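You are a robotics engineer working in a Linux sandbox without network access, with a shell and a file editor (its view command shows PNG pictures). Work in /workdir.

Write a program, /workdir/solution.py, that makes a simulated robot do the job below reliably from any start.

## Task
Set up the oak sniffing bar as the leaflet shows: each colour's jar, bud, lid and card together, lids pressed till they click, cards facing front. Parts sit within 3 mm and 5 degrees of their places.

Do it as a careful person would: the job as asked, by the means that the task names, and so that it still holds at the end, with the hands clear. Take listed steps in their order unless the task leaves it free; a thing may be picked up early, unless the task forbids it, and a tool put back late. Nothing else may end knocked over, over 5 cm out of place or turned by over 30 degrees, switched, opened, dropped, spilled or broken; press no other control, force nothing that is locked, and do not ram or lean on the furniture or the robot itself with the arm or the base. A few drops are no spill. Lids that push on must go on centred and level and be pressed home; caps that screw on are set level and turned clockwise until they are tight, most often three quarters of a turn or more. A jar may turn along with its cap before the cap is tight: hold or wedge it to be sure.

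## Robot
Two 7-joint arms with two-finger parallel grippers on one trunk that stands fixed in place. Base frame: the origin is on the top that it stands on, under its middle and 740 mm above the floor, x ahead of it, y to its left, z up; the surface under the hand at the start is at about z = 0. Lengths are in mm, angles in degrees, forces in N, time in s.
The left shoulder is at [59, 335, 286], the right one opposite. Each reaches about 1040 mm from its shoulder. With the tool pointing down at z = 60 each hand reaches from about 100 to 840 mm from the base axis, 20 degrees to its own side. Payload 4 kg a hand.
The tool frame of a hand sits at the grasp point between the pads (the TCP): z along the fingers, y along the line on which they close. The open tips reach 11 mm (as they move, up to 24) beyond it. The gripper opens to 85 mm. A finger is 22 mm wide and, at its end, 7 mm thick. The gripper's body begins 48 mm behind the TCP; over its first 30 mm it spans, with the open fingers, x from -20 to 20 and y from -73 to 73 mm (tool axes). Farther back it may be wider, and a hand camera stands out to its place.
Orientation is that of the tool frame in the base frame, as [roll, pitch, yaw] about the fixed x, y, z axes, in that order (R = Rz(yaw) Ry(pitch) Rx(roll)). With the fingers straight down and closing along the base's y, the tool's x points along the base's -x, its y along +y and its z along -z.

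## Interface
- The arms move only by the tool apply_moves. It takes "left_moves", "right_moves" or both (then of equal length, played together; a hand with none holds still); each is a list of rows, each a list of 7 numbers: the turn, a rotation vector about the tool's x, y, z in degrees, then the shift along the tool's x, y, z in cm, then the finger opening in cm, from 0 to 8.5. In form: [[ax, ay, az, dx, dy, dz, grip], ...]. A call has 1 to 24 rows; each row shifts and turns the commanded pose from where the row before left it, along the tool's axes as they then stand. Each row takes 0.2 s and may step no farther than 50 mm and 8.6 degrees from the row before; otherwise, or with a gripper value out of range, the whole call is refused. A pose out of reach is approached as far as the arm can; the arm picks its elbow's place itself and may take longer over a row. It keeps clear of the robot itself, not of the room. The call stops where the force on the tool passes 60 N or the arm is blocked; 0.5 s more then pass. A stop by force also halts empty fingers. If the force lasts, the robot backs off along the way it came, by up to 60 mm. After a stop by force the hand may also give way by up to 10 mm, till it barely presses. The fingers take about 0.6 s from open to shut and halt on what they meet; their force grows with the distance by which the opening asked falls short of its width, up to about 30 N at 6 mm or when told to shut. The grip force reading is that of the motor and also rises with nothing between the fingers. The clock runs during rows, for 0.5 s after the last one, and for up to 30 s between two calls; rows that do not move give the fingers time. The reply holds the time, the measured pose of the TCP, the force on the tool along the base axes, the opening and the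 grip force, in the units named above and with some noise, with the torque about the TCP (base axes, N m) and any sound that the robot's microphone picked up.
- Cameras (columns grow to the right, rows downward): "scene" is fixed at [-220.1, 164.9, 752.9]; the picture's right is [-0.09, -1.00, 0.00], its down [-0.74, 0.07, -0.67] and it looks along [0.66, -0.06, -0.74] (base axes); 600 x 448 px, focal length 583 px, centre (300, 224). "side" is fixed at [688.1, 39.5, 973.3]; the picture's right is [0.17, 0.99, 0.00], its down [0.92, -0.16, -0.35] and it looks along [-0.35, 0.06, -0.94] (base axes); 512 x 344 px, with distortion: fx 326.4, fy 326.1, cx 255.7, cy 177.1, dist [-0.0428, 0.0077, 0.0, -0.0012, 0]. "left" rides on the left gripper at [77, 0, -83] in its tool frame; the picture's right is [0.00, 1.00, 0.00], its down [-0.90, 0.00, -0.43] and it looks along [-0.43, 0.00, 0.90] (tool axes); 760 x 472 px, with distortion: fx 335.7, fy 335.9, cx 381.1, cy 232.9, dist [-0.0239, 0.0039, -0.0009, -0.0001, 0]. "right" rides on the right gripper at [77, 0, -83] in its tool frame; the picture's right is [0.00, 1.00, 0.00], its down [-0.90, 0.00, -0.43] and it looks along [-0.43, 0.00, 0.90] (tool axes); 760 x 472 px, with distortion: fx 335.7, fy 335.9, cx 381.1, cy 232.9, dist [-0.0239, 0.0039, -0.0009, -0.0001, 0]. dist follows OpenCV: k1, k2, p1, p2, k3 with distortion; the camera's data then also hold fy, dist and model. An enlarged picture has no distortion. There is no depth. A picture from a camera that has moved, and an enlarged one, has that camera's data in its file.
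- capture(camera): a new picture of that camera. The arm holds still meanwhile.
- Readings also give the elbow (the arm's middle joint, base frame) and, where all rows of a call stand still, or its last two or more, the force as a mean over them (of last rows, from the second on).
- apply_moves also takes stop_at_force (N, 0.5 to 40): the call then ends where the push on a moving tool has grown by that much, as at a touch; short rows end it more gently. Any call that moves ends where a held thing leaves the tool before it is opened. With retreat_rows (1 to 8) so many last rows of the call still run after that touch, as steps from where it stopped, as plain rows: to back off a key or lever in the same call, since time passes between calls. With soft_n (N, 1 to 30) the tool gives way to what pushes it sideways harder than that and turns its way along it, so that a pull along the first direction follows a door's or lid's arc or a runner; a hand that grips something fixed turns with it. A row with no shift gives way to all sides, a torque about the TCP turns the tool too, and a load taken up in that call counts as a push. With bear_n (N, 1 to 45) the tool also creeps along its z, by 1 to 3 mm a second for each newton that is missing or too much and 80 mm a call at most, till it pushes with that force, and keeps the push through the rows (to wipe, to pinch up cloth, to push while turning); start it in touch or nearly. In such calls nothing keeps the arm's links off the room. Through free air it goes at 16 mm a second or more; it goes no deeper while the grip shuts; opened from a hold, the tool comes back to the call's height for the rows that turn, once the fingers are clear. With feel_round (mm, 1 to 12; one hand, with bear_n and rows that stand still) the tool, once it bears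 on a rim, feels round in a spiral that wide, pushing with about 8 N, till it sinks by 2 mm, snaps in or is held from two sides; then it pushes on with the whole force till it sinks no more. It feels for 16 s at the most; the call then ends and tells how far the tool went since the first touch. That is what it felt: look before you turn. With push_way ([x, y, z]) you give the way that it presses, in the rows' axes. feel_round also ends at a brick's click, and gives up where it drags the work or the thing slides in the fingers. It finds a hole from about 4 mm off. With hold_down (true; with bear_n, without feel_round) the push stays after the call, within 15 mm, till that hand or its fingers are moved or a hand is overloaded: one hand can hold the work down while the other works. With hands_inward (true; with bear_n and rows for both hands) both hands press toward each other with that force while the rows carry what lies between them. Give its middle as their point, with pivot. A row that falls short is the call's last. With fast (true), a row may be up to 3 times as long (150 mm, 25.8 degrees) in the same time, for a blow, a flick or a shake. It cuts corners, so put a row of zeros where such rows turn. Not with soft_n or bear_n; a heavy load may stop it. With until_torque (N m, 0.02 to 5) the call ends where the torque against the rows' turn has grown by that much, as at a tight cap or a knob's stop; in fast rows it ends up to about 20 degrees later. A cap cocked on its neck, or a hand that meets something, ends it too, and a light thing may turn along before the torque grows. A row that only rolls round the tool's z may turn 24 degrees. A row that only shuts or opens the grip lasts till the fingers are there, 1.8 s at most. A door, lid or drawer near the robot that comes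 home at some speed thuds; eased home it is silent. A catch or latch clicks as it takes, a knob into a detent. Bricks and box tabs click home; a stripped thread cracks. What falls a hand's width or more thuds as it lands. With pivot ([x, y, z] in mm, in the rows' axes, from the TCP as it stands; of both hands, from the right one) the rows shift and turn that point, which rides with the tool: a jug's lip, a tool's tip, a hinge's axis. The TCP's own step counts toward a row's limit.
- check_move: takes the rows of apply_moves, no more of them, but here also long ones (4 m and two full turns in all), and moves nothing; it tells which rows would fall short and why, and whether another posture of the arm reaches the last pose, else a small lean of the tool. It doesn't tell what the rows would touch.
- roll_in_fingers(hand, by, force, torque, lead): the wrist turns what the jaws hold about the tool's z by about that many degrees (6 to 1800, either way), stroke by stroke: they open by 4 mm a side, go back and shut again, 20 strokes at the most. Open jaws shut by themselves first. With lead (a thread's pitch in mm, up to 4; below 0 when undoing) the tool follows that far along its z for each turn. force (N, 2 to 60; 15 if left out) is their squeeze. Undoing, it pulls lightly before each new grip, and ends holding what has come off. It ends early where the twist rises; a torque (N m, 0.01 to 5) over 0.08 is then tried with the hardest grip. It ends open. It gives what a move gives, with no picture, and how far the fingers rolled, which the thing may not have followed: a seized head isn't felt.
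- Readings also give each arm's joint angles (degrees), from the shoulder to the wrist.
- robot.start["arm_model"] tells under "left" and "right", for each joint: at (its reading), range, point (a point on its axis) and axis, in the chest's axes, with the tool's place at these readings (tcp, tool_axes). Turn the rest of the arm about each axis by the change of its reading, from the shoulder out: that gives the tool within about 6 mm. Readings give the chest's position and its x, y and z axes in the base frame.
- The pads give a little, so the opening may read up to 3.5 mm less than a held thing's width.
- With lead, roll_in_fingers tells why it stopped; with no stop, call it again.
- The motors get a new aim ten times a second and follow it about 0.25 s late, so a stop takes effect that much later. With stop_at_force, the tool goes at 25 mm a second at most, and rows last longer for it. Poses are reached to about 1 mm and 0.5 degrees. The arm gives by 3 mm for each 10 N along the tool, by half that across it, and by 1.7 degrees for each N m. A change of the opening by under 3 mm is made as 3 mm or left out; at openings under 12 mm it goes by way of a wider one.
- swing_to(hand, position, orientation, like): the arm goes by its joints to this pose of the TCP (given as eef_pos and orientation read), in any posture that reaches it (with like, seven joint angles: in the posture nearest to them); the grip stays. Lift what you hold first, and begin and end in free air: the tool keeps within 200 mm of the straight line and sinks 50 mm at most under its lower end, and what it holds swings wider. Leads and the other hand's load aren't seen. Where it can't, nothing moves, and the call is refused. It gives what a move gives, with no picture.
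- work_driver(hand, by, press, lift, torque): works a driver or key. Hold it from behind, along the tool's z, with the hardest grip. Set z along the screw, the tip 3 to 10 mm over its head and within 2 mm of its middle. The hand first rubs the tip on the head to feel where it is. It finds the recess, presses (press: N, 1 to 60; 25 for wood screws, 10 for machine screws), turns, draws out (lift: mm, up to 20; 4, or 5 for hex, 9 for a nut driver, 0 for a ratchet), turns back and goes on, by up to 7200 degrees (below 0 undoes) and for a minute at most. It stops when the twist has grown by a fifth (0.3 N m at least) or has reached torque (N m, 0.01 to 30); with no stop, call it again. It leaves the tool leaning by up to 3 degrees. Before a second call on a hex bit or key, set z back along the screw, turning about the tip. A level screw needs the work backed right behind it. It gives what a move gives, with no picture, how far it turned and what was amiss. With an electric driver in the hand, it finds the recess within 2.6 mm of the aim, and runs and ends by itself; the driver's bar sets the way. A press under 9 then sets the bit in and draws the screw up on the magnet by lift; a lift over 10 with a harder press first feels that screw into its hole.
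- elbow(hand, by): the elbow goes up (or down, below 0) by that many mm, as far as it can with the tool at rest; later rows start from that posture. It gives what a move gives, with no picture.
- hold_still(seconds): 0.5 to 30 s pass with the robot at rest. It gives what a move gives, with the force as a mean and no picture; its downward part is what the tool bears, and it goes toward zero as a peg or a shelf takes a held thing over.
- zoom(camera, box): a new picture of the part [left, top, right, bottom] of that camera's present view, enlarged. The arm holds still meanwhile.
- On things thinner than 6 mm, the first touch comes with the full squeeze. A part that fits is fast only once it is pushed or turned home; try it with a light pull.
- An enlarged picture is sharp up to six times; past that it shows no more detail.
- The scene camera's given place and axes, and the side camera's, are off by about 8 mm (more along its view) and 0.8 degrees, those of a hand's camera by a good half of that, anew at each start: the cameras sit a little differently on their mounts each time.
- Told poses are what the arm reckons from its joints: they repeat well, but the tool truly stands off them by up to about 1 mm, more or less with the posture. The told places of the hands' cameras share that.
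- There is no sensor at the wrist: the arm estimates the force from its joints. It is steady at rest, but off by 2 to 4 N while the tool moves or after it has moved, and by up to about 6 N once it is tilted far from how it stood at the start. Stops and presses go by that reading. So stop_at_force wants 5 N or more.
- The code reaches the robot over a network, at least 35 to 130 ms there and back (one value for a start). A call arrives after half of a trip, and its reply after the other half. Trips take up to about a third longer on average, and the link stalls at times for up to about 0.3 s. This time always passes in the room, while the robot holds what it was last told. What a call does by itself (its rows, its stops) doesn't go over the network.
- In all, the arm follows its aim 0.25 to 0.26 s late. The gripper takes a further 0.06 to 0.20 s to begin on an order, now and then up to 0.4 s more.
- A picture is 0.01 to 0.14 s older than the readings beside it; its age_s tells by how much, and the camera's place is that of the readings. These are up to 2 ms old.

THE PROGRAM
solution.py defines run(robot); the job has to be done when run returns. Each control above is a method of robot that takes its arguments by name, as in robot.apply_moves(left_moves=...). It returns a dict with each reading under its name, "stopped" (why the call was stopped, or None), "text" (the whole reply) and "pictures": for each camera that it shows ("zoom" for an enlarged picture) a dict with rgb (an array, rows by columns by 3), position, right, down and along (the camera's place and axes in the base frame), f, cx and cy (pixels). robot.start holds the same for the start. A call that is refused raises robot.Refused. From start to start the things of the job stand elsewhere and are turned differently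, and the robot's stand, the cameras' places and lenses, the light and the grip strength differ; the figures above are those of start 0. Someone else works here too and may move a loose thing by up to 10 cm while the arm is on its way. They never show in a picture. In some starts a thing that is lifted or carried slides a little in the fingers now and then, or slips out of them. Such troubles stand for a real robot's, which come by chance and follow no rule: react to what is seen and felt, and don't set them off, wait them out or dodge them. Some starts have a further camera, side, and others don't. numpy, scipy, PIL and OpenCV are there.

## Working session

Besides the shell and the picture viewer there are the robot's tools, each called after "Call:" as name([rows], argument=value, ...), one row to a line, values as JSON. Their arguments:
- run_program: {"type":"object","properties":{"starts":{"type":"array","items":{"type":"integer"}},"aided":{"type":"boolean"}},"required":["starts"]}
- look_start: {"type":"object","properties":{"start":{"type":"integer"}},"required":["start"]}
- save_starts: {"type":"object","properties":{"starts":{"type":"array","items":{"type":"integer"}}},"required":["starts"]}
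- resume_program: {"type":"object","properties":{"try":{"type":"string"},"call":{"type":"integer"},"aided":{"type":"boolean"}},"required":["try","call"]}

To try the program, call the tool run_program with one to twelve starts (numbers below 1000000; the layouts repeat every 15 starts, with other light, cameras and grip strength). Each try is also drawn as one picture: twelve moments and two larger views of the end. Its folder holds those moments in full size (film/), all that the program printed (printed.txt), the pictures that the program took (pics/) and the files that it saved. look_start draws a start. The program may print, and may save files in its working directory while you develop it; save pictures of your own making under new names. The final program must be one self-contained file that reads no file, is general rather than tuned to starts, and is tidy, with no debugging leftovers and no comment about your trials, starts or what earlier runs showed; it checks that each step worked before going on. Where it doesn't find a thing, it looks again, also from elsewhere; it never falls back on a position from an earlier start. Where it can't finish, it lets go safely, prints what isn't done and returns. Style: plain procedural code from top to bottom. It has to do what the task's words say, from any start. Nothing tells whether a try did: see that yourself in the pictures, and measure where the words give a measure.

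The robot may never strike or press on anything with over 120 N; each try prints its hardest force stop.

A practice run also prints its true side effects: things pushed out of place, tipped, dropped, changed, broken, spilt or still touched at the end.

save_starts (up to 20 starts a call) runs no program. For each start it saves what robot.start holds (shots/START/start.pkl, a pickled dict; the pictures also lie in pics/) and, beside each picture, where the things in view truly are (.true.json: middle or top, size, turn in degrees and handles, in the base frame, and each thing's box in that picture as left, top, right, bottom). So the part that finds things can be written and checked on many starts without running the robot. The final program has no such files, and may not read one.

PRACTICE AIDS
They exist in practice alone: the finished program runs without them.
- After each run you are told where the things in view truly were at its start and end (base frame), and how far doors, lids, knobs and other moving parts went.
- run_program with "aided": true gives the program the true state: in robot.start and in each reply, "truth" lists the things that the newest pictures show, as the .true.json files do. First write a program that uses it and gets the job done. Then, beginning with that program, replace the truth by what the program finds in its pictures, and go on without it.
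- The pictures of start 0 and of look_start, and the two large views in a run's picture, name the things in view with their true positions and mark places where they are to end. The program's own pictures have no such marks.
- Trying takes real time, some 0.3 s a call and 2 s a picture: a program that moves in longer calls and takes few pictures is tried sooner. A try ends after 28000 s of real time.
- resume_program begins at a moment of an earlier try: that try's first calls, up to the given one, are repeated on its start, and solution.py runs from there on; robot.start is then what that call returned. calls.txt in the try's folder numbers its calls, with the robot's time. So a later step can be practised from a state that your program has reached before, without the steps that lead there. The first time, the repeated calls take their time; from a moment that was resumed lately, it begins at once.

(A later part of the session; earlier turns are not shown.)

View /workdir/runs/115_start12/film.png

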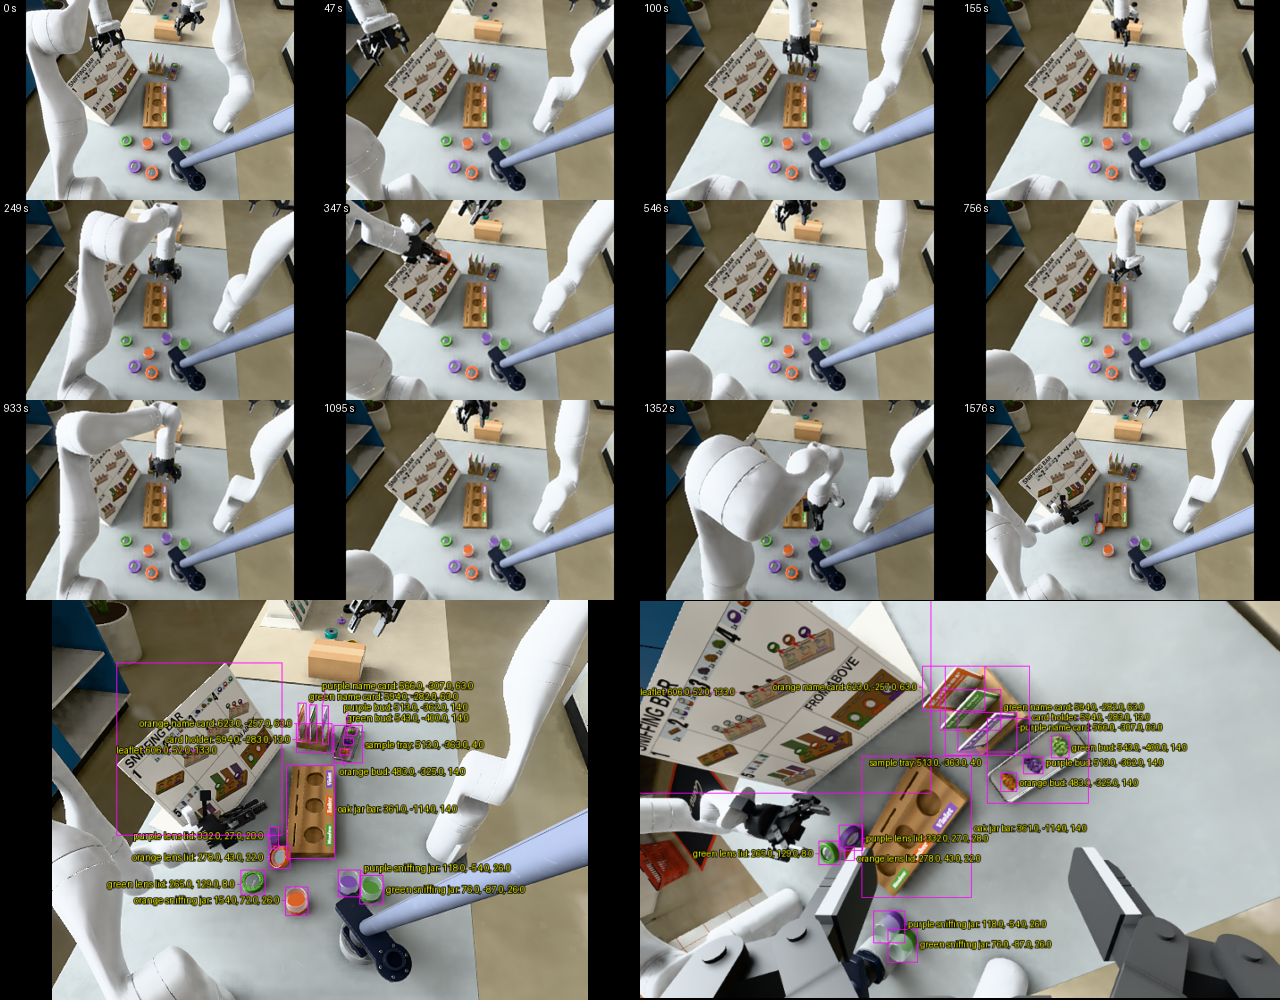

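```bash
cd /workdir; show(){ sed -n $2p runs/$1/trace.txt | sed 's/  */ /g; s/<take_over<take_over/<TO/; s/ gap.*ask/ a/; s/F\[[^]]*\]//; s/ hand would fall short//' | cut -c1-215; }; show 115_start12 803,828; echo; show 115_start12 864,872; echo;  show 115_start7 344,350; head -20 runs/115_start12/printed.txt
```

```text
803 shift<settle<hold_out<pass_lid r [379.3 0. 380.5 0.4 45.1 90.3] a 0.0  q[-44, 74, -94, 126, 126, -10, -6] 
804 shift<settle<hold_out<pass_lid r [379.7 1. 380.4 -0.4 44.7 89.9] a 0.0  q[-44, 74, -94, 127, 126, -8, -6] 
805 shift<settle<hold_out<pass_lid r [380.4 -0.5 379.1 -0. 45.4 89.8] a 0.0  q[-44, 73, -93, 126, 126, -10, -6] 
806 shift<settle<hold_out<pass_lid r [380.3 -0.5 380.1 0.1 44.7 89.9] a 0.0  q[-44, 73, -93, 126, 126, -10, -6] 
807 shift<settle<hold_out<pass_lid r [379.8 0.9 380. -0.1 45.2 90.3] a 0.0  q[-44, 75, -95, 127, 125, -8, -5] 
808 shift<lift<unwind<unwind l [ 229.2 590.8 430.3 -122.9 -0.4 0.2] a 85.0  q[-60, 0, -3, 83, 0, 96, 0] 
809 unwind<hold_out<pass_lid<spoil l [400.3 329.8 430.4 179.9 0. -0.2] a 85.0  q[-5, 3, -6, 79, 0, 96, 0] 
810 approach<TO<pass_lid l [400.3 329.8 430.4 179.9 0. -0.2] a 72.0  q[-5, 3, -6, 79, 0, 96, 0] every row is in reach
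811 follow<approach<TO l [ 379. 84.3 380.1 -179.2 44.9 90.3] a 72.0  q[-11, 26, 0, 128, -80, 95, 109] 
812 shift<TO<pass_lid l [ 378.8 28.7 379.7 -179.1 45.3 90.7] a 72.0  q[-2, 26, -1, 129, -89, 90, 110] 
813 set_opening<TO<pass_lid l [ 379.2 29. 380. -179.1 45.3 90.5] a 0.0  q[-2, 26, -1, 129, -89, 90, 110] 
814 set_opening<TO<pass_lid l [ 379.1 28.7 380.3 -179.1 45.2 90.6] a 0.0  q[-2, 26, -1, 129, -89, 90, 110] 
815 shift<TO<pass_lid l [ 379.1 28.6 380.2 -179.1 45.2 90.6] a 0.0  q[-2, 26, -1, 129, -89, 90, 110] 
816 park<TO<pass_lid l [ 379.1 28.6 380.2 -179.1 45.2 90.6] a 0.0  q[-2, 26, -1, 129, -89, 90, 110] right: row 4, 5, 6, 7, 8, 9 (row 4: joint 5, 6 at its end (1 is at the shoulder); short by 67.0 mm and 23.0 degrees
817 park<TO<pass_lid l [ 379.1 28.6 380.2 -179.1 45.2 90.6] a 0.0  q[-2, 26, -1, 129, -89, 90, 110] right: row 3, 4, 5, 6, 7, 8, 9 (row 3: joint 5, 6 at its end (1 is at the shoulder); short by 33.0 mm and 9.0 degre
818 park<TO<pass_lid l [ 379.1 28.6 380.2 -179.1 45.2 90.6] a 0.0  q[-2, 26, -1, 129, -89, 90, 110] right: row 4, 5, 6, 7, 8, 9 (row 4: joint 5, 6 at its end (1 is at the shoulder); short by 67.0 mm and 23.0 degrees
819 park<TO<pass_lid l [ 379.1 28.6 380.2 -179.1 45.2 90.6] a 0.0  q[-2, 26, -1, 129, -89, 90, 110] right: row 3, 4, 5, 6, 7, 8, 9 (row 3: joint 5, 6 at its end (1 is at the shoulder); short by 33.0 mm and 9.0 degre
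820 park<TO<pass_lid l [ 379.1 28.6 380.2 -179.1 45.2 90.6] a 0.0  q[-2, 26, -1, 129, -89, 90, 110] right: row 4, 5, 6, 7, 8, 9 (row 4: joint 5, 6 at its end (1 is at the shoulder); short by 67.0 mm and 23.0 degrees
821 park<TO<pass_lid l [ 379.1 28.6 380.2 -179.1 45.2 90.6] a 0.0  q[-2, 26, -1, 129, -89, 90, 110] right: row 3, 4, 5, 6, 7, 8, 9 (row 3: joint 5, 6 at its end (1 is at the shoulder); short by 33.0 mm and 9.0 degre
822 shift<lift<unwind<unwind l [ 379.2 28.7 380.2 -179.1 45.2 90.7] a 0.0  q[-2, 26, -1, 129, -89, 90, 110] 
823 unwind<park<TO l [ 379.1 28.7 380.3 -179.1 45.2 90.6] a 0.0  q[-2, 26, -1, 129, -89, 90, 110] 
824 park<TO<pass_lid l [ 379.1 28.7 380.3 -179.1 45.2 90.6] a 0.0  q[-2, 26, -1, 129, -89, 90, 110] every row is in reach
825 follow<park<TO l [ 379.1 28.7 380.3 -179.1 45.2 90.6] a 0.0  q[-2, 26, -1, 129, -89, 90, 110] 
826 shift<lower<lower<free_hand l [ 379.1 28.8 308.3 -179. 45.2 90.7] a 0.0  q[-2, 38, -1, 131, -88, 89, 125] 
827 shift<lower<lower<free_hand l [ 379.1 27.7 237.6 -179. 45.3 90.7] a 0.0  q[-2, 51, -1, 130, -88, 89, 137] 
828 shift<lower<lower<free_hand l [ 379.2 27.1 166.5 -179. 45.3 90.6] a 0.0  q[-1, 63, 0, 127, -89, 89, 146] 

864 set_opening<TO<pass_lid l [380.3 29.5 380. 179.9 45.3 89.7] a 0.0  q[-6, 26, -6, 128, -88, 87, 109] 
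865 shift<TO<pass_lid l [380.2 29.4 380. 179.9 45.3 89.7] a 0.0  q[-6, 26, -6, 128, -88, 87, 109] 
866 park<TO<pass_lid l [380.2 29.4 380. 179.9 45.3 89.7] a 0.0  q[-6, 26, -6, 128, -88, 87, 109] every row is in reach
867 follow<park<TO l [380.2 29.5 380. 179.9 45.2 89.7] a 0.0  q[-6, 26, -6, 128, -88, 87, 109] 
868 follow<park<TO l [380.2 29.5 380. 179.9 45.3 89.7] a 0.0  q[-6, 26, -6, 128, -88, 87, 109] 
869 follow<park<TO l [380.2 29.6 380. 179.9 45.3 89.7] a 0.0  q[-6, 26, -6, 128, -88, 87, 109] 
870 shift<lower<lower<free_hand l [380.6 29.8 308.3 180. 45.2 89.7] a 0.0  q[-6, 38, -5, 130, -87, 86, 123] 
871 shift<lower<lower<free_hand l [380.9 30.6 237.6 180. 45.2 89.7] a 0.0  q[-5, 50, -4, 130, -87, 85, 136] 
872 shift<lower<lower<free_hand l [381.2 30.8 165.9 179.9 45.3 89.7] a 0.0  q[-5, 63, -4, 126, -87, 85, 145] 

344 shift<TO<pass_lid r [380.1 -29.2 379.6 179.8 44.7 -89.9] a 0.0  q[-2, 26, -1, 128, -88, 89, 109] 
345 park<TO<pass_lid r [380.1 -29.2 379.6 179.8 44.7 -89.9] a 0.0  q[-2, 26, -1, 128, -88, 89, 109] every row is in reach
346 follow<park<TO r [380. -29.2 379.7 179.8 44.7 -89.9] a 0.0  q[-2, 25, -1, 128, -88, 89, 109] 
347 follow<park<TO r [380.1 -29.2 379.7 179.8 44.8 -89.9] a 0.0  q[-2, 25, -1, 128, -88, 89, 109] 
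348 follow<park<TO r [380. -29.2 379.8 179.8 44.8 -89.9] a 0.0  q[-3, 25, -1, 128, -88, 89, 109] 
349 shift<lower<lower<free_hand r [379.6 -29.3 308.5 179.8 44.7 -89.9] a 0.0  q[-2, 38, -1, 131, -88, 89, 123] 
350 shift<lower<lower<free_hand r [379.6 -29.4 237.6 179.8 44.8 -89.8] a 0.0  q[-2, 50, -1, 130, -88, 88, 136] 
== jar orange 83
   refine 3 0.73 [149.  76.  -0.  64.  -4.   0.]
   refine 3 0.60 [ 344. -154.  -10.   53.  -10.    0.]
  fallen 141 orange [149.  76.   0.  64.   0.   0.] ([144.0, 76.0, 26.0], 82.0, 0)
   refine 1 0.58 [151.  75.   0.  65.   0.   0.]
   refine 1 0.38 [148.  74.   0.  62.   0.   0.]
  unwind 165 pass_jar right
  take_over 167 178 left jar False
  unwind 185 pass_jar right
  take_over 187 194 left jar False
Trouble with the orange jar: the other hand does not get hold of its mouth
   at 194
  MOVED 209 orange sniffing jar by 5 z26 t0
   refine 3 0.74 [149.  72.  -1.  59.   4.   0.]
   refine 3 0.63 [ 346. -157.  -15.   55.   -8.    0.]
  fallen 246 orange [149.  72.   0.  59.   0.   0.] ([149.0, 74.0, 26.0], 81.0, 0)
   refine 1 0.64 [147.  66.   0.  59.   0.   0.]
   refine 1 0.62 [147.  64.   0.  61.   0.   0.]
  unwind 260 pass_jar left
  take_over 262 268 right jar False
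```

```bash
cd /workdir; ls; ls dev; wc -l dev/p*.py dev/sol_113.py solution.py; cat dev/final.sh dev/mk.sh
```

```text
dev
pics
runs
shots
solution.py
start0
b10.sh
base0.py
c1.py
cam.py
consts.txt
e084.txt
e097.txt
e1.py
e112.txt
e113.txt
e2.py
e3.py
e4.py
e5.py
e6.py
e7.py
e8.py
e9.py
final.sh
geo1.pkl
geo1.py
go.py
hook.py
judge.py
lay.py
m1.png
m112.png
m2.png
mk.sh
mkres.py
mont.py
off.py
old
old10
old2
old3
old4
old5
old6
old7
old8
old9
p1_head.py
p2_move.py
p3a_view.py
p3b_find.py
p3c_fit.py
p3d_look.py
p4_steps.py
pinches.py
restore.py
sol_113.py
spy.py
stub.py
sub.py
t1.py
t10.py
t11.py
t12.pkl
t12.py
t13.py
t14.py
t15.py
t16.pkl
t16.py
t17.py
t18.py
t19.pkl
t19.py
t2.py
t20.py
t21.py
t22.py
t23.pkl
t23.py
t24.py
t25.py
t26.pkl
t26.py
t27.py
t28.py
t29.py
t3.py
t30.py
t31.py
t32.py
t33.py
t34.py
t35.py
t36.py
t4.py
t5.py
t6.py
t7.pkl
t7.py
t8.py
t9.py
x1.py
x10.py
x11.py
x12.py
x13.py
x14.py
x15.py
x16.py
x17.py
x18.py
x19.py
x2.py
x20.py
x21.py
x3.py
x4.py
x5.py
x6.py
x7.py
x8.py
x9.py
xb.py
   156 dev/p1_head.py
   259 dev/p2_move.py
    53 dev/p3a_view.py
   117 dev/p3b_find.py
   119 dev/p3c_fit.py
   314 dev/p3d_look.py
   491 dev/p4_steps.py
    10 dev/pinches.py
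  1456 dev/sol_113.py
  1658 solution.py
  4633 total
cd /workdir; cat dev/p[1-4]*.py > solution.py; python3 -c "import solution"
cd /workdir; cat dev/p[1-4]*.py dev/hook.py dev/spy.py > solution.py; python -c "import solution"
```

```bash
cd /workdir; cat dev/p1*.py dev/p2*.py
```

```text
"""Sets up the oak sniffing bar in the leaflet's order: jars, buds, lids, cards.

Lengths are in mm and angles in degrees. A pose is [x, y, z, yaw, pitch, roll] in the base frame.
A thing's pose is that of the middle of its underside; its front faces its own -y, a bud's narrow end its +x.
A hand's pose is that of its TCP, with z up along the wrist, y along the closing line and the camera towards -x.
"""
from collections import Counter
from contextlib import suppress
from types import SimpleNamespace

import cv2
import numpy as np
from scipy.optimize import least_squares
from scipy.spatial.transform import Rotation

COLOURS = ("green", "orange", "purple")
SIDE = {"left": 1, "right": -1}
OTHER = {"left": "right", "right": "left"}
HAND_TO_TOOL = np.diag([-1.0, 1.0, -1.0])
SHOULDER_X, SHOULDER_Y, WRIST_LENGTH = 60, 330, 309

BAR_TOP, STATION_PITCH, JAR_RIM, TRAY_FLOOR, TRAY_RIM, CARD_IN_HOLDER = 26, 96, 67, 4, 8, 5
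SEATS = {"jar": (-8, 15), "bud": (-8, 35), "lid": (-8, 61), "card": (42, 15)}
ROUND = ("jar", "lid")

# The kind "flat" is a card that has fallen over. Its length lies along x; face down, its colour is "bright".
# The kind "lying" is a jar on its side. Its axis lies along x, and its pose is that of its coloured foot.
WIDTH = {"jar": 50, "bud": 12, "lid": 56, "card": 3, "flat": 70, "lying": 50}
HEIGHT = {"jar": 52, "bud": 19, "lid": 16, "card": 115, "flat": 3, "lying": 50}
TIP_HEIGHT = {"jar": 25, "bud": 3, "lid": 3, "card": 88, "flat": -3, "lying": 14}
OPEN = {"jar": 68, "bud": 31, "lid": 72, "card": 22, "flat": 82, "lying": 70}
ENTRY = {"jar": 11, "bud": 32, "lid": 6, "card": 11}

# Grips on a bud: the height of the fingertips and the openings to try. Only the first fits deep into a jar.
BY_SHOULDERS, BY_SIDES = (16.8, np.arange(13.5, 10, -0.125)), (4.5, np.arange(20.75, 18, -0.2))

# How far the shut fingers can move inside a jar, along the hand's x and y.
ROOM_IN_JAR = 4.5, 7.2

# The turn of a bud's lumpy outline, seen from above, against its long axis.
BUD_OUTLINE_SKEW = -1

# The correlation of their lumps from which two pictures count as showing the same side of a bud.
SAME_SIDE = 0.46

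# Solids: pose of the middle, half sizes, and the radius by which the outline is rounded outwards.
SHAPES = {
    "jar": [((0, 0, 26, 0, 0, 0), (0, 0, 26), 25)],
    "bud": [((0, 0, 10, 0, 0, 0), (6, 0, 10), 11)],
    "lid": [((0, 0, 8, 0, 0, 0), (0, 0, 8), 28)],
    "card": [((0, 0, 58, 0, 0, 0), (35, 3, 58), 0)],
    "flat": [((0, 0, 2, 0, 0, 0), (58, 35, 2), 0)],
    "lying": [((0, 0, 25, 0, 0, 0), (42, 25, 25), 0)],
    "bar": [((0, 0, 13, 0, 0, 0), (150, 62, 14), 0)],
    "holder": [((0, 0, 13, 0, 0, 0), (46, 50, 13), 0)],
    "leaflet": [((0, -29, 133, 0, 0, -27), (210, 4, 149), 8), ((0, 67, 133, 0, 0, 12.5), (210, 4, 136), 8),
                ((0, 20, 50, 0, 0, 0), (210, 70, 50), 0)],
    "robot": [((0, 0, 30, 0, 0, 0), (0, 0, 30), 50), ((-20, 0, 80, 0, 0, 0), (90, 28, 32), 0),
              ((-70, 0, 405, 0, -15, 0), (0, 0, 320), 24),
              ((60, 330, 170, 0, 0, 0), (0, 0, 170), 52), ((60, -330, 170, 0, 0, 0), (0, 0, 170), 52)],
}

# The pose of the leaflet's sloping face, with x across and y up the sheet.
LEAFLET_FACE = np.array([0, -96.5, 0, 0, 0, 63])

# Tints: range of hue, range of saturation, least brightness, and the mix of red, green and blue that marks an edge.
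TINTS = {
    "green": ((67, 143), (0.25, 2), 0.12, (-1, 1.3, -0.3)),
    "orange": ((-9, 26), (0.45, 2), 0.12, (1, -1, 0)),
    "purple": ((240, 296), (0.25, 2), 0.12, (0.2, -1.2, 1)),
    "oak": ((25, 41), (0.42, 2), 0.12, (1, 0, -1)),
    "amber": ((12, 40), (0.6, 2), 0.12, (1, 0, -1)),
    "white": ((-9, 369), (-1, 0.42), 0.25, (0, 0, 1)),
    "bright": ((-9, 369), (-1, 0.25), 1.2, (0, 0, 1)),
}
BUD_TINTS = {"green": "green", "orange": "amber", "purple": "purple"}

# The search for a thing: the grid and the turns on which it begins, and the score that counts as a find.
SEARCH = {"bar": (9, range(0, 360, 6), 0.6), "leaflet": (12, range(0, 360, 6), 0.6),
          "holder": (8, range(0, 180, 12), 0.5), "jar": (5, range(1), 0.68), "lid": (4, range(1), 0.8),
          "bud": (3, range(0, 180, 20), 0.84), "card": (4, range(0, 360, 6), 0.75),
          "flat": (5, range(0, 360, 9), 0.3), "lying": (5, range(0, 180, 15), 0.4)}

# Poses of the left hand from which to look over the table; the right hand mirrors them.
LOOKOUTS = [(260, 170, 430, 170), (450, 170, 430, 0)]
MORE_LOOKOUTS = [(430, 330, 430, 90), (600, 120, 430, -110), (330, 60, 430, -80)]

# Where the hands meet to pass a part.
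MEETING = 380, 0, 380

# How many points of its edges must agree with a picture for a thing to count as measured.
AGREEING = {"bar": 55, "jar": 24, "lid": 40, "card": 65}

S = SimpleNamespace()


class Trouble(Exception):
    """A step did not work out."""


# ---------------------------------------------------------------- geometry

def pose(*values):
    return np.array(list(values) + [0] * (6 - len(values)), float)


def axes(p):
    return Rotation.from_euler("ZYX", p[3:], degrees=True).as_matrix()


def pose_of(position, rotation):
    return np.r_[position, Rotation.from_matrix(rotation).as_euler("ZYX", degrees=True)]


def to_world(p, points):
    return np.asarray(points, float) @ axes(p).T + p[:3]


def to_local(p, points):
    return (np.asarray(points, float) - p[:3]) @ axes(p)


def compose(p, q):
    return pose_of(to_world(p, q[:3]), axes(p) @ axes(q))


def inverse(p):
    return pose_of(to_local(p, [0, 0, 0]), axes(p).T)


def raised(p, height):
    return p + pose(0, 0, height)


def wrap(angle):
    return (angle + 180) % 360 - 180


def lattice(xs, ys, zs):
    return np.stack(np.meshgrid(xs, ys, zs, indexing="ij"), -1).reshape(-1, 3).astype(float)


def circle(radius, z, count=24):
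    a = np.arange(count) * 2 * np.pi / count
    return np.c_[radius * np.cos(a), radius * np.sin(a), np.full(count, z)]


def station(colour):
    return (COLOURS.index(colour) - 1) * STATION_PITCH


def seat(kind, colour):
    """Where a part belongs, by the bar's latest pose."""
    return compose(S.places["bar", None], pose(station(colour), *SEATS[kind]))


# ---------------------------------------------------------------- moving

def command(name, **arguments):
    try:
        reply = getattr(S.robot, name)(**arguments)
    except S.robot.Refused as refusal:
        raise Trouble(f"{name} was refused: {refusal}")
    if "left_eef_pos" in reply:
        S.readings = reply
    S.clicks += "snap" in str(reply.get("heard"))
    return reply


def reading(hand, name):
    return S.readings[f"{hand}_{name}"]


def hand_pose(hand):
    tool = Rotation.from_euler("xyz", reading(hand, "orientation"), degrees=True).as_matrix()
    return pose_of(reading(hand, "eef_pos"), tool @ HAND_TO_TOOL)


def between(start, goals, step, turn):
    """Poses from start through the goals, no farther apart than step and turn."""
    poses = [start]
    for goal in goals:
        change = goal - poses[-1]
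        count = int(max(np.linalg.norm(change[:3]) / step, np.abs(change[3:]).sum() / turn)) + 1
        poses += list(np.linspace(poses[-1], goal, count + 1)[1:])
    return poses


def rows_along(hand, goals, step, turn):
    poses = between(hand_pose(hand), goals, step, turn)
    rows = []
    for a, b in zip(poses, poses[1:]):
        tool = axes(a) @ HAND_TO_TOOL
        spin = Rotation.from_matrix(tool.T @ axes(b) @ HAND_TO_TOOL).as_rotvec(degrees=True)
        rows.append(np.r_[spin, (b - a)[:3] @ tool / 10, S.opening[hand] / 10].tolist())
    return rows


def play(hand, rows, **options):
    for first in range(0, len(rows), 24):
        reply = command("apply_moves", **{hand + "_moves": rows[first:first + 24]}, **options)
        if reply["stopped"]:
            break
    return reply


def set_opening(hand, *openings):
    """Moves the fingers to each of the openings in turn."""
    S.opening[hand] = openings[-1]
    play(hand, [[0, 0, 0, 0, 0, 0, opening / 10] for opening in np.repeat(openings, 2).tolist()])


def shift(hand, goal, step=30, **options):
    """A straight move that turns the hand the short way round."""
    now = hand_pose(hand)
    goal = pose(*goal[:3], now[3] + wrap(goal[3] - now[3]), *goal[4:])
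    return play(hand, rows_along(hand, [goal], step, 6), **options)


def lift(hand, height, step=20):
    goal = raised(hand_pose(hand), height)
    if shift(hand, goal, step)["stopped"] and (S.load[hand] or shift(hand, goal, step)["stopped"]):
        raise Trouble("the hand lost its load or was stopped on its way up")


def lower(hand, z, force, step=4):
    """Goes straight down to z or to a touch; tells how far above z the hand stays."""
    now = hand_pose(hand)
    shift(hand, raised(now, z - now[2]), step, stop_at_force=force)
    return hand_pose(hand)[2] - z


def settle(hand, goal, point=(0, 0, 0), across=0.5, up=2):
    """Moves to a nearby pose until the given point of the hand is within so much of its place, or up to a touch."""
    for _ in range(5):
        error = to_world(hand_pose(hand), point) - to_world(goal, point)
        if np.hypot(*error[:2]) < across and abs(error[2]) < up and abs(wrap(hand_pose(hand)[3] - goal[3])) < 0.5:
            return
        if "force" in str(shift(hand, goal, 10, stop_at_force=12)["stopped"]):
            return


# ---------------------------------------------------------------- keeping clear

def finger_reach(opening):
    """How far the fingertips reach below the TCP."""
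    return np.sqrt(57 ** 2 - (opening / 2 - 6.3) ** 2) - 33


def hand_points(opening):
    """Points on the outside of the fingers, the gripper, its camera and the wrist."""
    tip, half = -finger_reach(opening), opening / 2
    outline = [(11, half, tip), (11, half + 7, tip), (11, half + 14, tip + 14), (14, half + 19, tip + 30),
               (18, half + 26, tip + 46), (20, 56 + opening / 5, 48), (20, 56 + opening / 5, 70)]
    parts = [lattice((-x, 0, x), (-y, y), [z]) for x, y, z in outline]
    parts += [lattice((-20, 20), (-30, 0, 30), [50]), lattice((-102, -80, -58), (-25, 0, 25), (60, 90, 125)),
              lattice([68], (-30, 0, 30), (90, 120, 150))]
    return np.vstack(parts + [circle(50, z, 12) for z in range(80, 340, 32)])


def load_points(hand):
    """Points on what the hand holds, in the hand's frame."""
    if S.load[hand] is None:
        return np.zeros((0, 3))
    kind, grasp = S.load[hand]
    middle, half, radius = SHAPES[kind][0]
    core = lattice(*[np.unique([-h, 0, h]) for h in half]) + middle[:3]
    return to_world(grasp, (core[:, None] + circle(radius, 0, 8)).reshape(-1, 3))


def solids(ignore=()):
    things = {**S.places, **{part: seat(*part) for part in S.done}, ("robot", None): pose()}
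    return [(compose(place, pose(*middle)), half, radius) for name, place in things.items() if name not in ignore
            for middle, half, radius in SHAPES[name[0]]]


def clearance(poses, points, obstacles):
    cloud = np.vstack([to_world(p, points) for p in poses])
    least = np.inf
    for middle, half, radius in obstacles:
        out = np.maximum(np.abs(to_local(middle, cloud)) - half, 0)
        least = min(least, np.hypot(np.maximum(np.hypot(out[:, 0], out[:, 1]) - radius, 0), out[:, 2]).min())
    return least


def polar(hand, point):
    """Distance and bearing from the hand's shoulder."""
    x, y = point[0] - SHOULDER_X, point[1] - SIDE[hand] * SHOULDER_Y
    return np.array([np.hypot(x, y), np.degrees(np.arctan2(y, x))])


def wrist_polar(hand, p):
    return polar(hand, to_world(p, (0, 0, WRIST_LENGTH)))


def unwrapped(hand, goal):
    """The goal with its yaw on the turn that keeps the arm's last joint in range, and that joint's angle there."""
    now = hand_pose(hand)
    swing = wrist_polar(hand, goal)[1] - wrist_polar(hand, now)[1]
    neutral = now[3] + swing + SIDE[hand] * reading(hand, "joint angles")[6]
    twist = wrap(goal[3] - neutral)
    return pose(*goal[:3], neutral + twist, *goal[4:]), abs(twist)


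def route(hand, goal, below=0):
    """Poses that lead up, round the shoulder and down to the goal, or None. The arm must also reach below it."""
    now, goal = hand_pose(hand), unwrapped(hand, goal)[0]
    points = np.vstack([hand_points(S.opening[hand]), load_points(hand)])
    lowest = 88 - min((points @ axes(p)[2]).min() for p in (now, goal))
    sweep = np.linspace(now, goal, 7)
    distance, bearing = np.linspace(polar(hand, now), polar(hand, goal), 7).T
    arc = sweep.copy()
    arc[:, 0] = SHOULDER_X + distance * np.cos(np.radians(bearing))
    arc[:, 1] = SIDE[hand] * SHOULDER_Y + distance * np.sin(np.radians(bearing))
    obstacles, tries = solids(), 0
    margin = min(18, clearance([raised(p, max(lowest - p[2], 0)) for p in (now, goal)], points, obstacles) - 1)
    for floor in lowest + np.array([0, -28, 25, 50, 90, 140, 210]):
        for way in (sweep.copy(), arc.copy()):
            way[:, 2] = np.maximum(way[:, 2], floor)
            if clearance(between(way[0], way[1:], 15, 10), points, obstacles) < max(margin, 4):
                continue
            rows = rows_along(hand, [*way, goal, raised(goal, -below)], 400, 90)
            if "short" not in command("check_move", **{hand + "_moves": rows})["text"]:
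                return [*way, goal]
            tries += 1
            if tries == 6:
                return None
    return None


def follow(hand, way):
    reply = play(hand, rows_along(hand, way + way[-1:], 40, 8))
    if reply["stopped"]:
        raise Trouble(reply["stopped"])
    now = hand_pose(hand)
    if np.linalg.norm(now[:3] - way[-1][:3]) > 12 or abs(wrap(now[3] - way[-1][3])) > 4:
        S.awkward.append((hand, way[-1]))
        raise Trouble("the arm fell short of its goal")


def travel(hand, goal):
    """Takes the hand to the goal if there is a clear way; tells whether it did."""
    use(hand)
    way = route(hand, goal)
    if way:
        follow(hand, way)
    return bool(way)


def unwind(hand):
    """Raises an arm and brings it into its elbow-up posture in front of its shoulder."""
    lift(hand, 430 - hand_pose(hand)[2], 40)
    command("swing_to", hand=hand, position=[400, SIDE[hand] * SHOULDER_Y, 430], orientation=[180, 0, 0],
            like=[0, 10, 0, 70, 0, 100, 0])


def park(hand):
    goal = pose(230, SIDE[hand] * 590, 450, 180 + SIDE[hand] * 57)
    way = route(hand, goal)
    if not way:
        unwind(hand)
        way = route(hand, goal)
    if way:
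        follow(hand, way)


def use(hand):
    """One arm works at a time; the other waits at its side."""
    if S.active != hand:
        park(S.active)
        S.active = hand


def usable_hands():
    """The hands that may go to work, the active one first."""
    return [S.active] if S.load[S.active] else sorted(SIDE, key=lambda hand: hand != S.active)


def failures_at(hand, p):
    """How often the hand was held up at much the same place and turn."""
    return sum(other == hand and np.hypot(*(p - q)[:2]) < 20 and abs(wrap(p[3] - q[3])) < 40 for other, q in S.awkward)


def choices(options, opening, above, ignore, hands):
    """Pairs of a hand and one of the poses, the roomiest and easiest first."""
    points, obstacles, ranked = hand_points(opening), solids(ignore), []
    for option in options:
        room = clearance([raised(option, z) for z in np.linspace(0, above, 6)], points, obstacles)
        for hand in hands:
            if room > 3 and 248 < wrist_polar(hand, option)[0] < 700:
                strain = max(unwrapped(hand, option)[1] - 100, 0) / 8 + abs(option[4]) / 2
                cost = strain + 60 / min(room, 20) + 6 * (hand != S.active) + 20 * failures_at(hand, option)
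                ranked.append((cost, hand, option))
    return [entry[1:] for entry in sorted(ranked, key=lambda entry: entry[0])]


def approach(options, opening, above, ignore, hands=None):
    """Takes a hand to so much above the best of the poses that it can reach; tells the hand and that pose."""
    hands = hands or usable_hands()
    for count in (8, 24, 90):
        best = choices(options, opening, above, ignore, hands)[:count]
        for hand, option in sorted(best, key=lambda choice: choice[0] != best[0][0]):
            use(hand)
            if S.load[hand] is None:
                S.opening[hand] = opening
            way = route(hand, raised(option, above), above)
            if way:
                follow(hand, way)
                return hand, option
        if best:
            with suppress(Trouble):
                unwind(S.active)
    raise Trouble("no hand finds a clear way there")
```

```bash
cd /workdir; cat dev/p3a*.py dev/p3b*.py dev/p3c*.py
```

```text
# ---------------------------------------------------------------- pictures

def band(values, low, high, blur):
    return np.clip(np.minimum(values - low, high - values) / (2 * blur) + 0.5, 0, 1)


def balanced(rgb):
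    """The picture divided by the colour of its grey surfaces."""
    for limit in (0.3, 0.15, 0.1):
        few = rgb[::4, ::4].reshape(-1, 3)
        value = few.max(1)
        grey = (np.ptp(few, axis=1) < limit * value) & (value > 0.4 * np.percentile(value, 90))
        if grey.any():
            rgb = rgb / np.median(few[grey], axis=0)
    return rgb


def tint_maps(rgb):
    """How much each pixel looks like each of the tints."""
    hue, saturation, value = cv2.split(cv2.cvtColor(rgb, cv2.COLOR_RGB2HSV))
    return np.dstack([band(hue, *hues, 2) * band(saturation, *saturations, 0.07) * band(value, least, 99, 0.04)
                      for hues, saturations, least, _ in TINTS.values()])


def view_of(picture, hand):
    """A picture without distortion, with its camera as it was told."""
    lens = np.array([[picture["f"], 0, picture["cx"] - 0.5], [0, picture.get("fy", picture["f"]), picture["cy"] - 0.5],
                     [0, 0, 1]])
    rgb = picture["rgb"]
    if "dist" in picture:
        rgb = cv2.undistort(rgb, lens, np.array(picture["dist"]))
    soft = cv2.GaussianBlur(balanced(rgb.astype(np.float32)), (0, 0), 0.8)
    told = pose_of(picture["position"], np.array([picture["right"], picture["down"], picture["along"]]).T)
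    return SimpleNamespace(soft=soft, tints=tint_maps(soft), lens=lens, told=told, hand=hand)


def camera(view):
    return compose(view.told, S.mount[view.hand])


def pixels(view, local):
    """Where points of the camera's frame lie in the picture."""
    return local[..., :2] / np.maximum(local[..., 2:], 1) * view.lens[[0, 1], [0, 1]] + view.lens[:2, 2]


def project(view, points):
    return pixels(view, to_local(camera(view), points))


def sample(picture, uv):
    return cv2.remap(picture, uv.astype(np.float32), None, cv2.INTER_LINEAR)


# ---------------------------------------------------------------- finding things

def frame(x, y, z, half_x, half_y, step):
    """Points round a level rectangle."""
    xs, ys = (np.linspace(-half, half, int(2 * half / step) + 2) for half in (half_x, half_y))
    return np.vstack([lattice(xs, (-half_y, half_y), [z]), lattice((-half_x, half_x), ys[1:-1], [z])]) + (x, y, 0)


def pattern(kind, colour):
    """Groups of points on and round a thing, each with a tint that speaks for it or against it, and a weight."""
    if kind == "bar":
        labels = [(frame(station(c), -49, 27, 31, 6.5, 14), c, 0.17) for c in COLOURS]
        top, around = lattice(np.linspace(-143, 143, 7), (-30, 12, 55), [26]), frame(0, 0, 13, 170, 82, 50)
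        return labels + [(top, "oak", 0.5), (around, "oak", -0.5)]
    if kind == "leaflet":
        drawings = np.linspace((-178, 206, 0), (-114, 192, 0), 6), np.linspace((-75, 68, 0), (25, 38, 0), 6)
        paper = lattice(np.linspace(-190, 190, 9), (18, 150), [0]), lattice((-105, 200), (50, 90), [0])
        groups = [(frame(126, 68, 0, 62, 21, 21), "amber", 0.4), (np.vstack(drawings), "amber", 0.4),
                  (lattice((-52, -42), (108, 120), [0]), "green", 0.1),
                  (lattice((14, 26), (80, 92), [0]), "purple", 0.1), (np.vstack(paper), "oak", -1)]
        return [(to_world(LEAFLET_FACE, points), tint, weight) for points, tint, weight in groups]
    if kind == "holder":
        around = frame(0, 0, 13, 62, 66, 20)
        return [(frame(0, 0, 26, 42, 46, 15), "oak", 0.7), (around, "oak", -0.7), (around, "white", 0.3)]
    if kind == "jar":
        return [(np.vstack([circle(6, 12, 4), circle(20, 12, 12)]), colour, 1), (circle(38, 14), colour, -1)]
    if kind == "lid":
        return [(np.vstack([circle(19, 14, 12), circle(25.5, 14, 12)]), colour, 1),
                (circle(6, 13, 6), colour, -0.5), (circle(35, 9), colour, -0.7)]
    if kind == "bud":
        tint = BUD_TINTS[colour]
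        inner, outer = circle(1, 10, 16) * (13.5, 8, 1), circle(1, 10, 24) * (20, 14, 1)
        return [(np.vstack([inner * (0.4, 0.4, 1), inner]), tint, 1), (outer, tint, -0.6),
                (circle(27, 10), tint, -0.4), (circle(30, 10), "oak", -0.3)]
    if kind == "lying":
        rims = to_world(pose(0, 0, 25, 0, 90), np.vstack([circle(23.5, z, 12) for z in (-8.5, 8.5)]))
        return [(rims, colour, 1), (lattice((-22, 22), (-8, 0, 8), [25]), colour, -1),
                (lattice((-6, 6), (-29, 29), [25]), colour, -0.7)]
    if kind == "flat":
        heading, text = (lattice(xs, np.linspace(-22, 22, 7), [3]) for xs in ((16, 22, 28, 34), (-36, -22, -8, 4)))
        weights = (0.2, 0.2) if colour == "bright" else (0.5, -0.5)
        return [(frame(0, 0, 3, 55.7, 33.2, 12), colour, 0.6), (frame(0, 0, 3, 60, 37.5, 12), colour, -1),
                (heading, colour, weights[0]), (text, colour, weights[1])]
    return [(lattice(np.linspace(-32, 32, 9), [-1.4], (90, 112)), colour, 0.6),
            (lattice((-32.5, 32.5), [-1.4], np.linspace(70, 110, 5)), colour, 0.4),
            (lattice(np.linspace(-32, 32, 9), [-1.4], [122]), colour, -0.6),
            (lattice((-39, 39), [-1.4], np.linspace(70, 110, 5)), colour, -0.6)]


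def unhidden(view, kind, colour, z):
    """The view's tints, blank where other things lie that could be taken for this one."""
    tints = view.tints.copy()
    ignore = [(kind, colour), ("robot", None)]
    if colour in COLOURS:
        ignore += [(k, c) for k in SEATS for c in COLOURS if c != colour]
    if z > BAR_TOP - 5:
        ignore += [("bar", None), ("holder", None)]
    for middle, half, radius in solids(ignore):
        corners = lattice(*[(-h, h) for h in half])[:, None] + circle(radius + 3, 0, 8)
        outline = project(view, to_world(middle, corners.reshape(-1, 3))).clip(-9000, 9000).astype(np.int32)
        blank = cv2.fillConvexPoly(np.zeros(tints.shape[:2], np.uint8), cv2.convexHull(outline), 1)
        tints[blank > 0] = 0
    return tints


def scores(view, tints, groups, places):
    """How well a pattern at each of many poses agrees with the view; 1 is the best."""
    eye, total = camera(view), 0
    turns = axes(eye).T @ Rotation.from_euler("ZYX", places[:, 3:], degrees=True).as_matrix()
    for points, tint, weight in groups:
        uv = pixels(view, points @ turns.swapaxes(1, 2) + to_local(eye, places[:, None, :3]))
        total = total + weight * sample(tints[..., list(TINTS).index(tint)], uv).mean(1)
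    return total


def locate(view, kind, colour, z, near=(300, 0), reach=680, ruled_out=()):
    """The best score for a thing in the view, away from the places that are ruled out, and its pose there."""
    groups, tints, eye = pattern(kind, colour), unhidden(view, kind, colour, z), camera(view)
    step, turns, _ = SEARCH[kind]
    guesses = []
    for points, tint, _ in groups[:3 if kind == "bar" else 1]:
        rows, columns = np.nonzero(tints[::2, ::2, list(TINTS).index(tint)] > 0.5)
        rays = np.c_[2 * columns, 2 * rows, np.ones(len(rows))] @ np.linalg.inv(view.lens).T @ axes(eye).T
        spots = eye[:3] + rays * (z + points[0, 2] - eye[2]) / np.minimum(rays[:, 2:], -0.01)
        spots = np.unique(np.round(spots[:, :2] / step), axis=0) * step
        for yaw in turns:
            middles = spots - to_world(pose(0, 0, 0, yaw), points[0])[:2]
            guesses.append(np.c_[middles, np.tile((z, yaw, 0, 0), (len(middles), 1))])
    places = np.vstack(guesses)
    places = places[np.linalg.norm(places[:, :2] - near[:2], axis=1) < reach]
    for other in ruled_out:
        places = places[np.linalg.norm(places[:, :2] - other[:2], axis=1) > 100]
    if kind == "card":
        bearing = np.degrees(np.arctan2(eye[1] - places[:, 1], eye[0] - places[:, 0]))
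        places = places[np.abs(wrap(bearing - places[:, 3] + 90)) < 70]
    if not len(places):
        return 0, None
    moves = lattice(*[(-1, 0, 1)] * 3) @ [pose(step), pose(0, step), pose(0, 0, 0, turns.step * (len(turns) > 1))]
    for shrink in (2, 3, 5, 8, 14, 0):
        batches = np.array_split(places, len(places) // 9000 + 1)
        values = np.concatenate([scores(view, tints, groups, batch) for batch in batches])
        places = places[np.argsort(-values)[:40]]
        if shrink:
            places = np.unique((places[:, None] + moves / shrink).reshape(-1, 6), axis=0)
    return values.max(), places[0]


def refine(views, kind, colour, place, spread):
    """The best score for a thing near a place, at any height and tilt, and its pose there."""
    dice, groups, places = np.random.default_rng(0), pattern(kind, colour), place[None]
    for shrink in 0.85 ** np.arange(22):
        places = np.vstack([places, dice.choice(places, 2000) + dice.normal(0, spread, (2000, 6)) * shrink])
        values = np.mean([scores(view, view.tints, groups, places) for view in views], axis=0)
        places = places[np.argsort(-values)[:25]]
    return values.max(), places[0]


# ---------------------------------------------------------------- measuring by edges

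def path(corners, step=4):
    """Points along straight lines through the corners."""
    corners = np.array(corners, float)
    pieces = [np.linspace(a, b, int(np.linalg.norm(b - a) / step) + 2)[:-1] for a, b in zip(corners, corners[1:])]
    return np.vstack(pieces + [corners[-1:]])


def sides(x, y, z, half_x, half_y):
    """The four sides of a level rectangle, anticlockwise from its front."""
    corners = np.array([(-1, -1, 0), (1, -1, 0), (1, 1, 0), (-1, 1, 0)]) * (half_x, half_y, 0) + (x, y, z)
    return [path([a, b]) for a, b in zip(corners, np.roll(corners, -1, 0))]


def arc(radius, z, middle, half):
    a = np.radians(middle + np.linspace(-half, half, int(abs(half) / 3) + 2))
    return np.c_[radius * np.cos(a), radius * np.sin(a), np.full(len(a), z)]


def edges(kind, colour, eye):
    """Lines where a tint ends, for an eye in the thing's frame; seen from above, the tint is on their left."""
    if kind == "bar":
        far = eye[1] > -62, eye[0] < 150, eye[1] < 62, eye[0] > -150
        outline = [(side, "oak") for side, sharp in zip(sides(0, 0, BAR_TOP, 150, 62), far) if sharp]
        return outline + [(side, c) for c in COLOURS for side in sides(station(c), -49, 26.8, 34, 9)]
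    if kind == "flat":
        return [(side, colour) for side in sides(0, 0, 3, 56.8, 34.25)]
    if kind == "card":
        x = 35 if eye[0] > 0 else -35
        front, back = (path([(x, y, 2), (x, y, 115), (-x, y, 115)], 3)[::1 if x * y > 0 else -1] for y in (-1.4, 1.4))
        ends = [path([(end, -0.8, z), (end, 0.8, z)], 0.15)[::end // 35] for end, z in ((x, 0), (x, 115), (-x, 115))]
        return [(line, "white") for line in [front, *ends, back][:5 if eye[1] < 5 else 4]]
    if kind == "bud":
        radii, middle = np.array([16.5, 10, 9.5]), (0, 0, 9.5)
        x, y, z = (eye - middle) / radii
        facing = pose(0, 0, 0, *np.degrees([np.arctan2(y, x), np.arctan2(np.hypot(x, y), z)]))
        return [(to_world(facing, arc(1, 0.1, 0, 180)) * radii + middle, BUD_TINTS[colour])]
    near = np.degrees(np.arctan2(eye[1], eye[0]))
    wall = np.degrees(np.arccos(28 / max(np.hypot(*eye[:2]), 30))) - 3
    if kind == "jar":
        return [(arc(24.8, 1.5, near, wall), colour), (arc(23.9, 19.7, near + 180, 75), colour),
                (arc(22, 52, near, 40), colour)]
    return [(arc(27.8, 0, near, wall), colour), (arc(27.9, 14.2, near + 180, 175 - wall), colour),
            (arc(17.7, 14.7, near, -60), colour)]


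def edge_points(view, place, kind, colour):
    """For each edge: its points in the thing's frame, the outward normals in the picture, and its tint."""
    for line, tint in edges(kind, colour, to_local(place, camera(view)[:3])):
        along = np.diff(project(view, to_world(place, line)), axis=0)
        normals = along[:, ::-1] * (-1, 1) / (np.linalg.norm(along, axis=1, keepdims=True) + 1e-9)
        points = (line[1:] + line[:-1]) / 2
        shown = (to_world(place, points)[:, 2] > BAR_TOP + 3) | (kind != "card")
        if shown.any():
            yield points[shown], normals[shown], tint


def drops(view, uv, normals, tint):
    """How steeply the tint falls off along the normals, and whether it is there on the inner side."""
    fall = (sample(view.soft, uv - normals) - sample(view.soft, uv + normals)) @ TINTS[tint][3]
    within = np.all((uv > 8) & (uv < np.array(view.soft.shape[1::-1]) - 8), axis=-1)
    return np.maximum(fall, 0), within & (sample(view.tints[..., list(TINTS).index(tint)], uv - 2 * normals) > 0.3)


def align(view, kind, colour, place, shifts):
    """The place, shifted by that one of the shifts which lays its edges best on those of the view."""
    total, eye = 0, camera(view)
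    for points, normals, tint in edge_points(view, place, kind, colour):
        uv = pixels(view, to_local(eye, to_world(place, points + shifts[:, None])))
        fall, valid = drops(view, uv, normals, tint)
        total = total + (np.sqrt(np.minimum(fall, 0.5)) * valid).sum(1)
    return compose(place, pose(*shifts[total.argmax()]))


def trace(view, place, kind, colour, reach):
    """Looks across a thing's edges; tells points of them, where they are seen, the normals there, and weights."""
    found, offsets = [], np.arange(-reach - 2, reach + 2.1, 0.5)
    for points, normals, tint in edge_points(view, place, kind, colour):
        uv = project(view, to_world(place, points))
        fall, valid = drops(view, uv[:, None] + offsets[:, None] * normals[:, None], normals[:, None], tint)
        best = (fall * valid * (3 - np.abs(offsets) / reach))[:, 4:-4].argmax(1)[:, None] + np.arange(9)
        fall, valid = np.take_along_axis(fall, best, 1), np.take_along_axis(valid, best, 1)
        peak = np.maximum(fall - fall.max(1, keepdims=True) / 2, 1e-9)
        seen = uv + normals * np.average(offsets[best], axis=1, weights=peak)[:, None]
        found.append(np.c_[points, seen, normals, np.clip(fall[:, 4] / 0.04 - 1, 0, 1) * valid[:, 4]])
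    found = np.vstack(found)
    return np.split(found[found[:, 7] > 0], (3, 5, 7), axis=1)


def fit(views, kind, colour, place, spread, reaches=(5, 3, 2), mount_spread=(0,) * 6):
    """The pose near a place whose edges agree best with the views, and how many points of them agree.

    The spreads tell how far the pose, in its own frame, and the camera's mount may be off.
    """
    spreads = np.r_[spread, mount_spread].astype(float)
    scale, mount = np.diag(spreads)[spreads > 0], S.mount[views[0].hand]

    def moved(values):
        change = values @ scale
        S.mount[views[0].hand] = mount + change[6:]
        return compose(place, change[:6])

    def misses(values):
        now = moved(values)
        return np.concatenate([((project(view, to_world(now, points)) - seen) * normals * weights).sum(1) / reach
                               for view, (points, seen, normals, weights) in zip(views, traces)])

    def costs(values):
        miss = misses(values)
        return np.r_[np.sign(miss) * np.sqrt(np.log1p((5 * miss) ** 2)), values]

    values = np.zeros(len(scale))
    for reach in reaches:
        traces = [trace(view, moved(values), kind, colour, reach) for view in views]
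        values = least_squares(costs, values, ftol=1e-4, max_nfev=20).x
    return moved(values), np.sum(np.abs(misses(values)) < 0.4)
```

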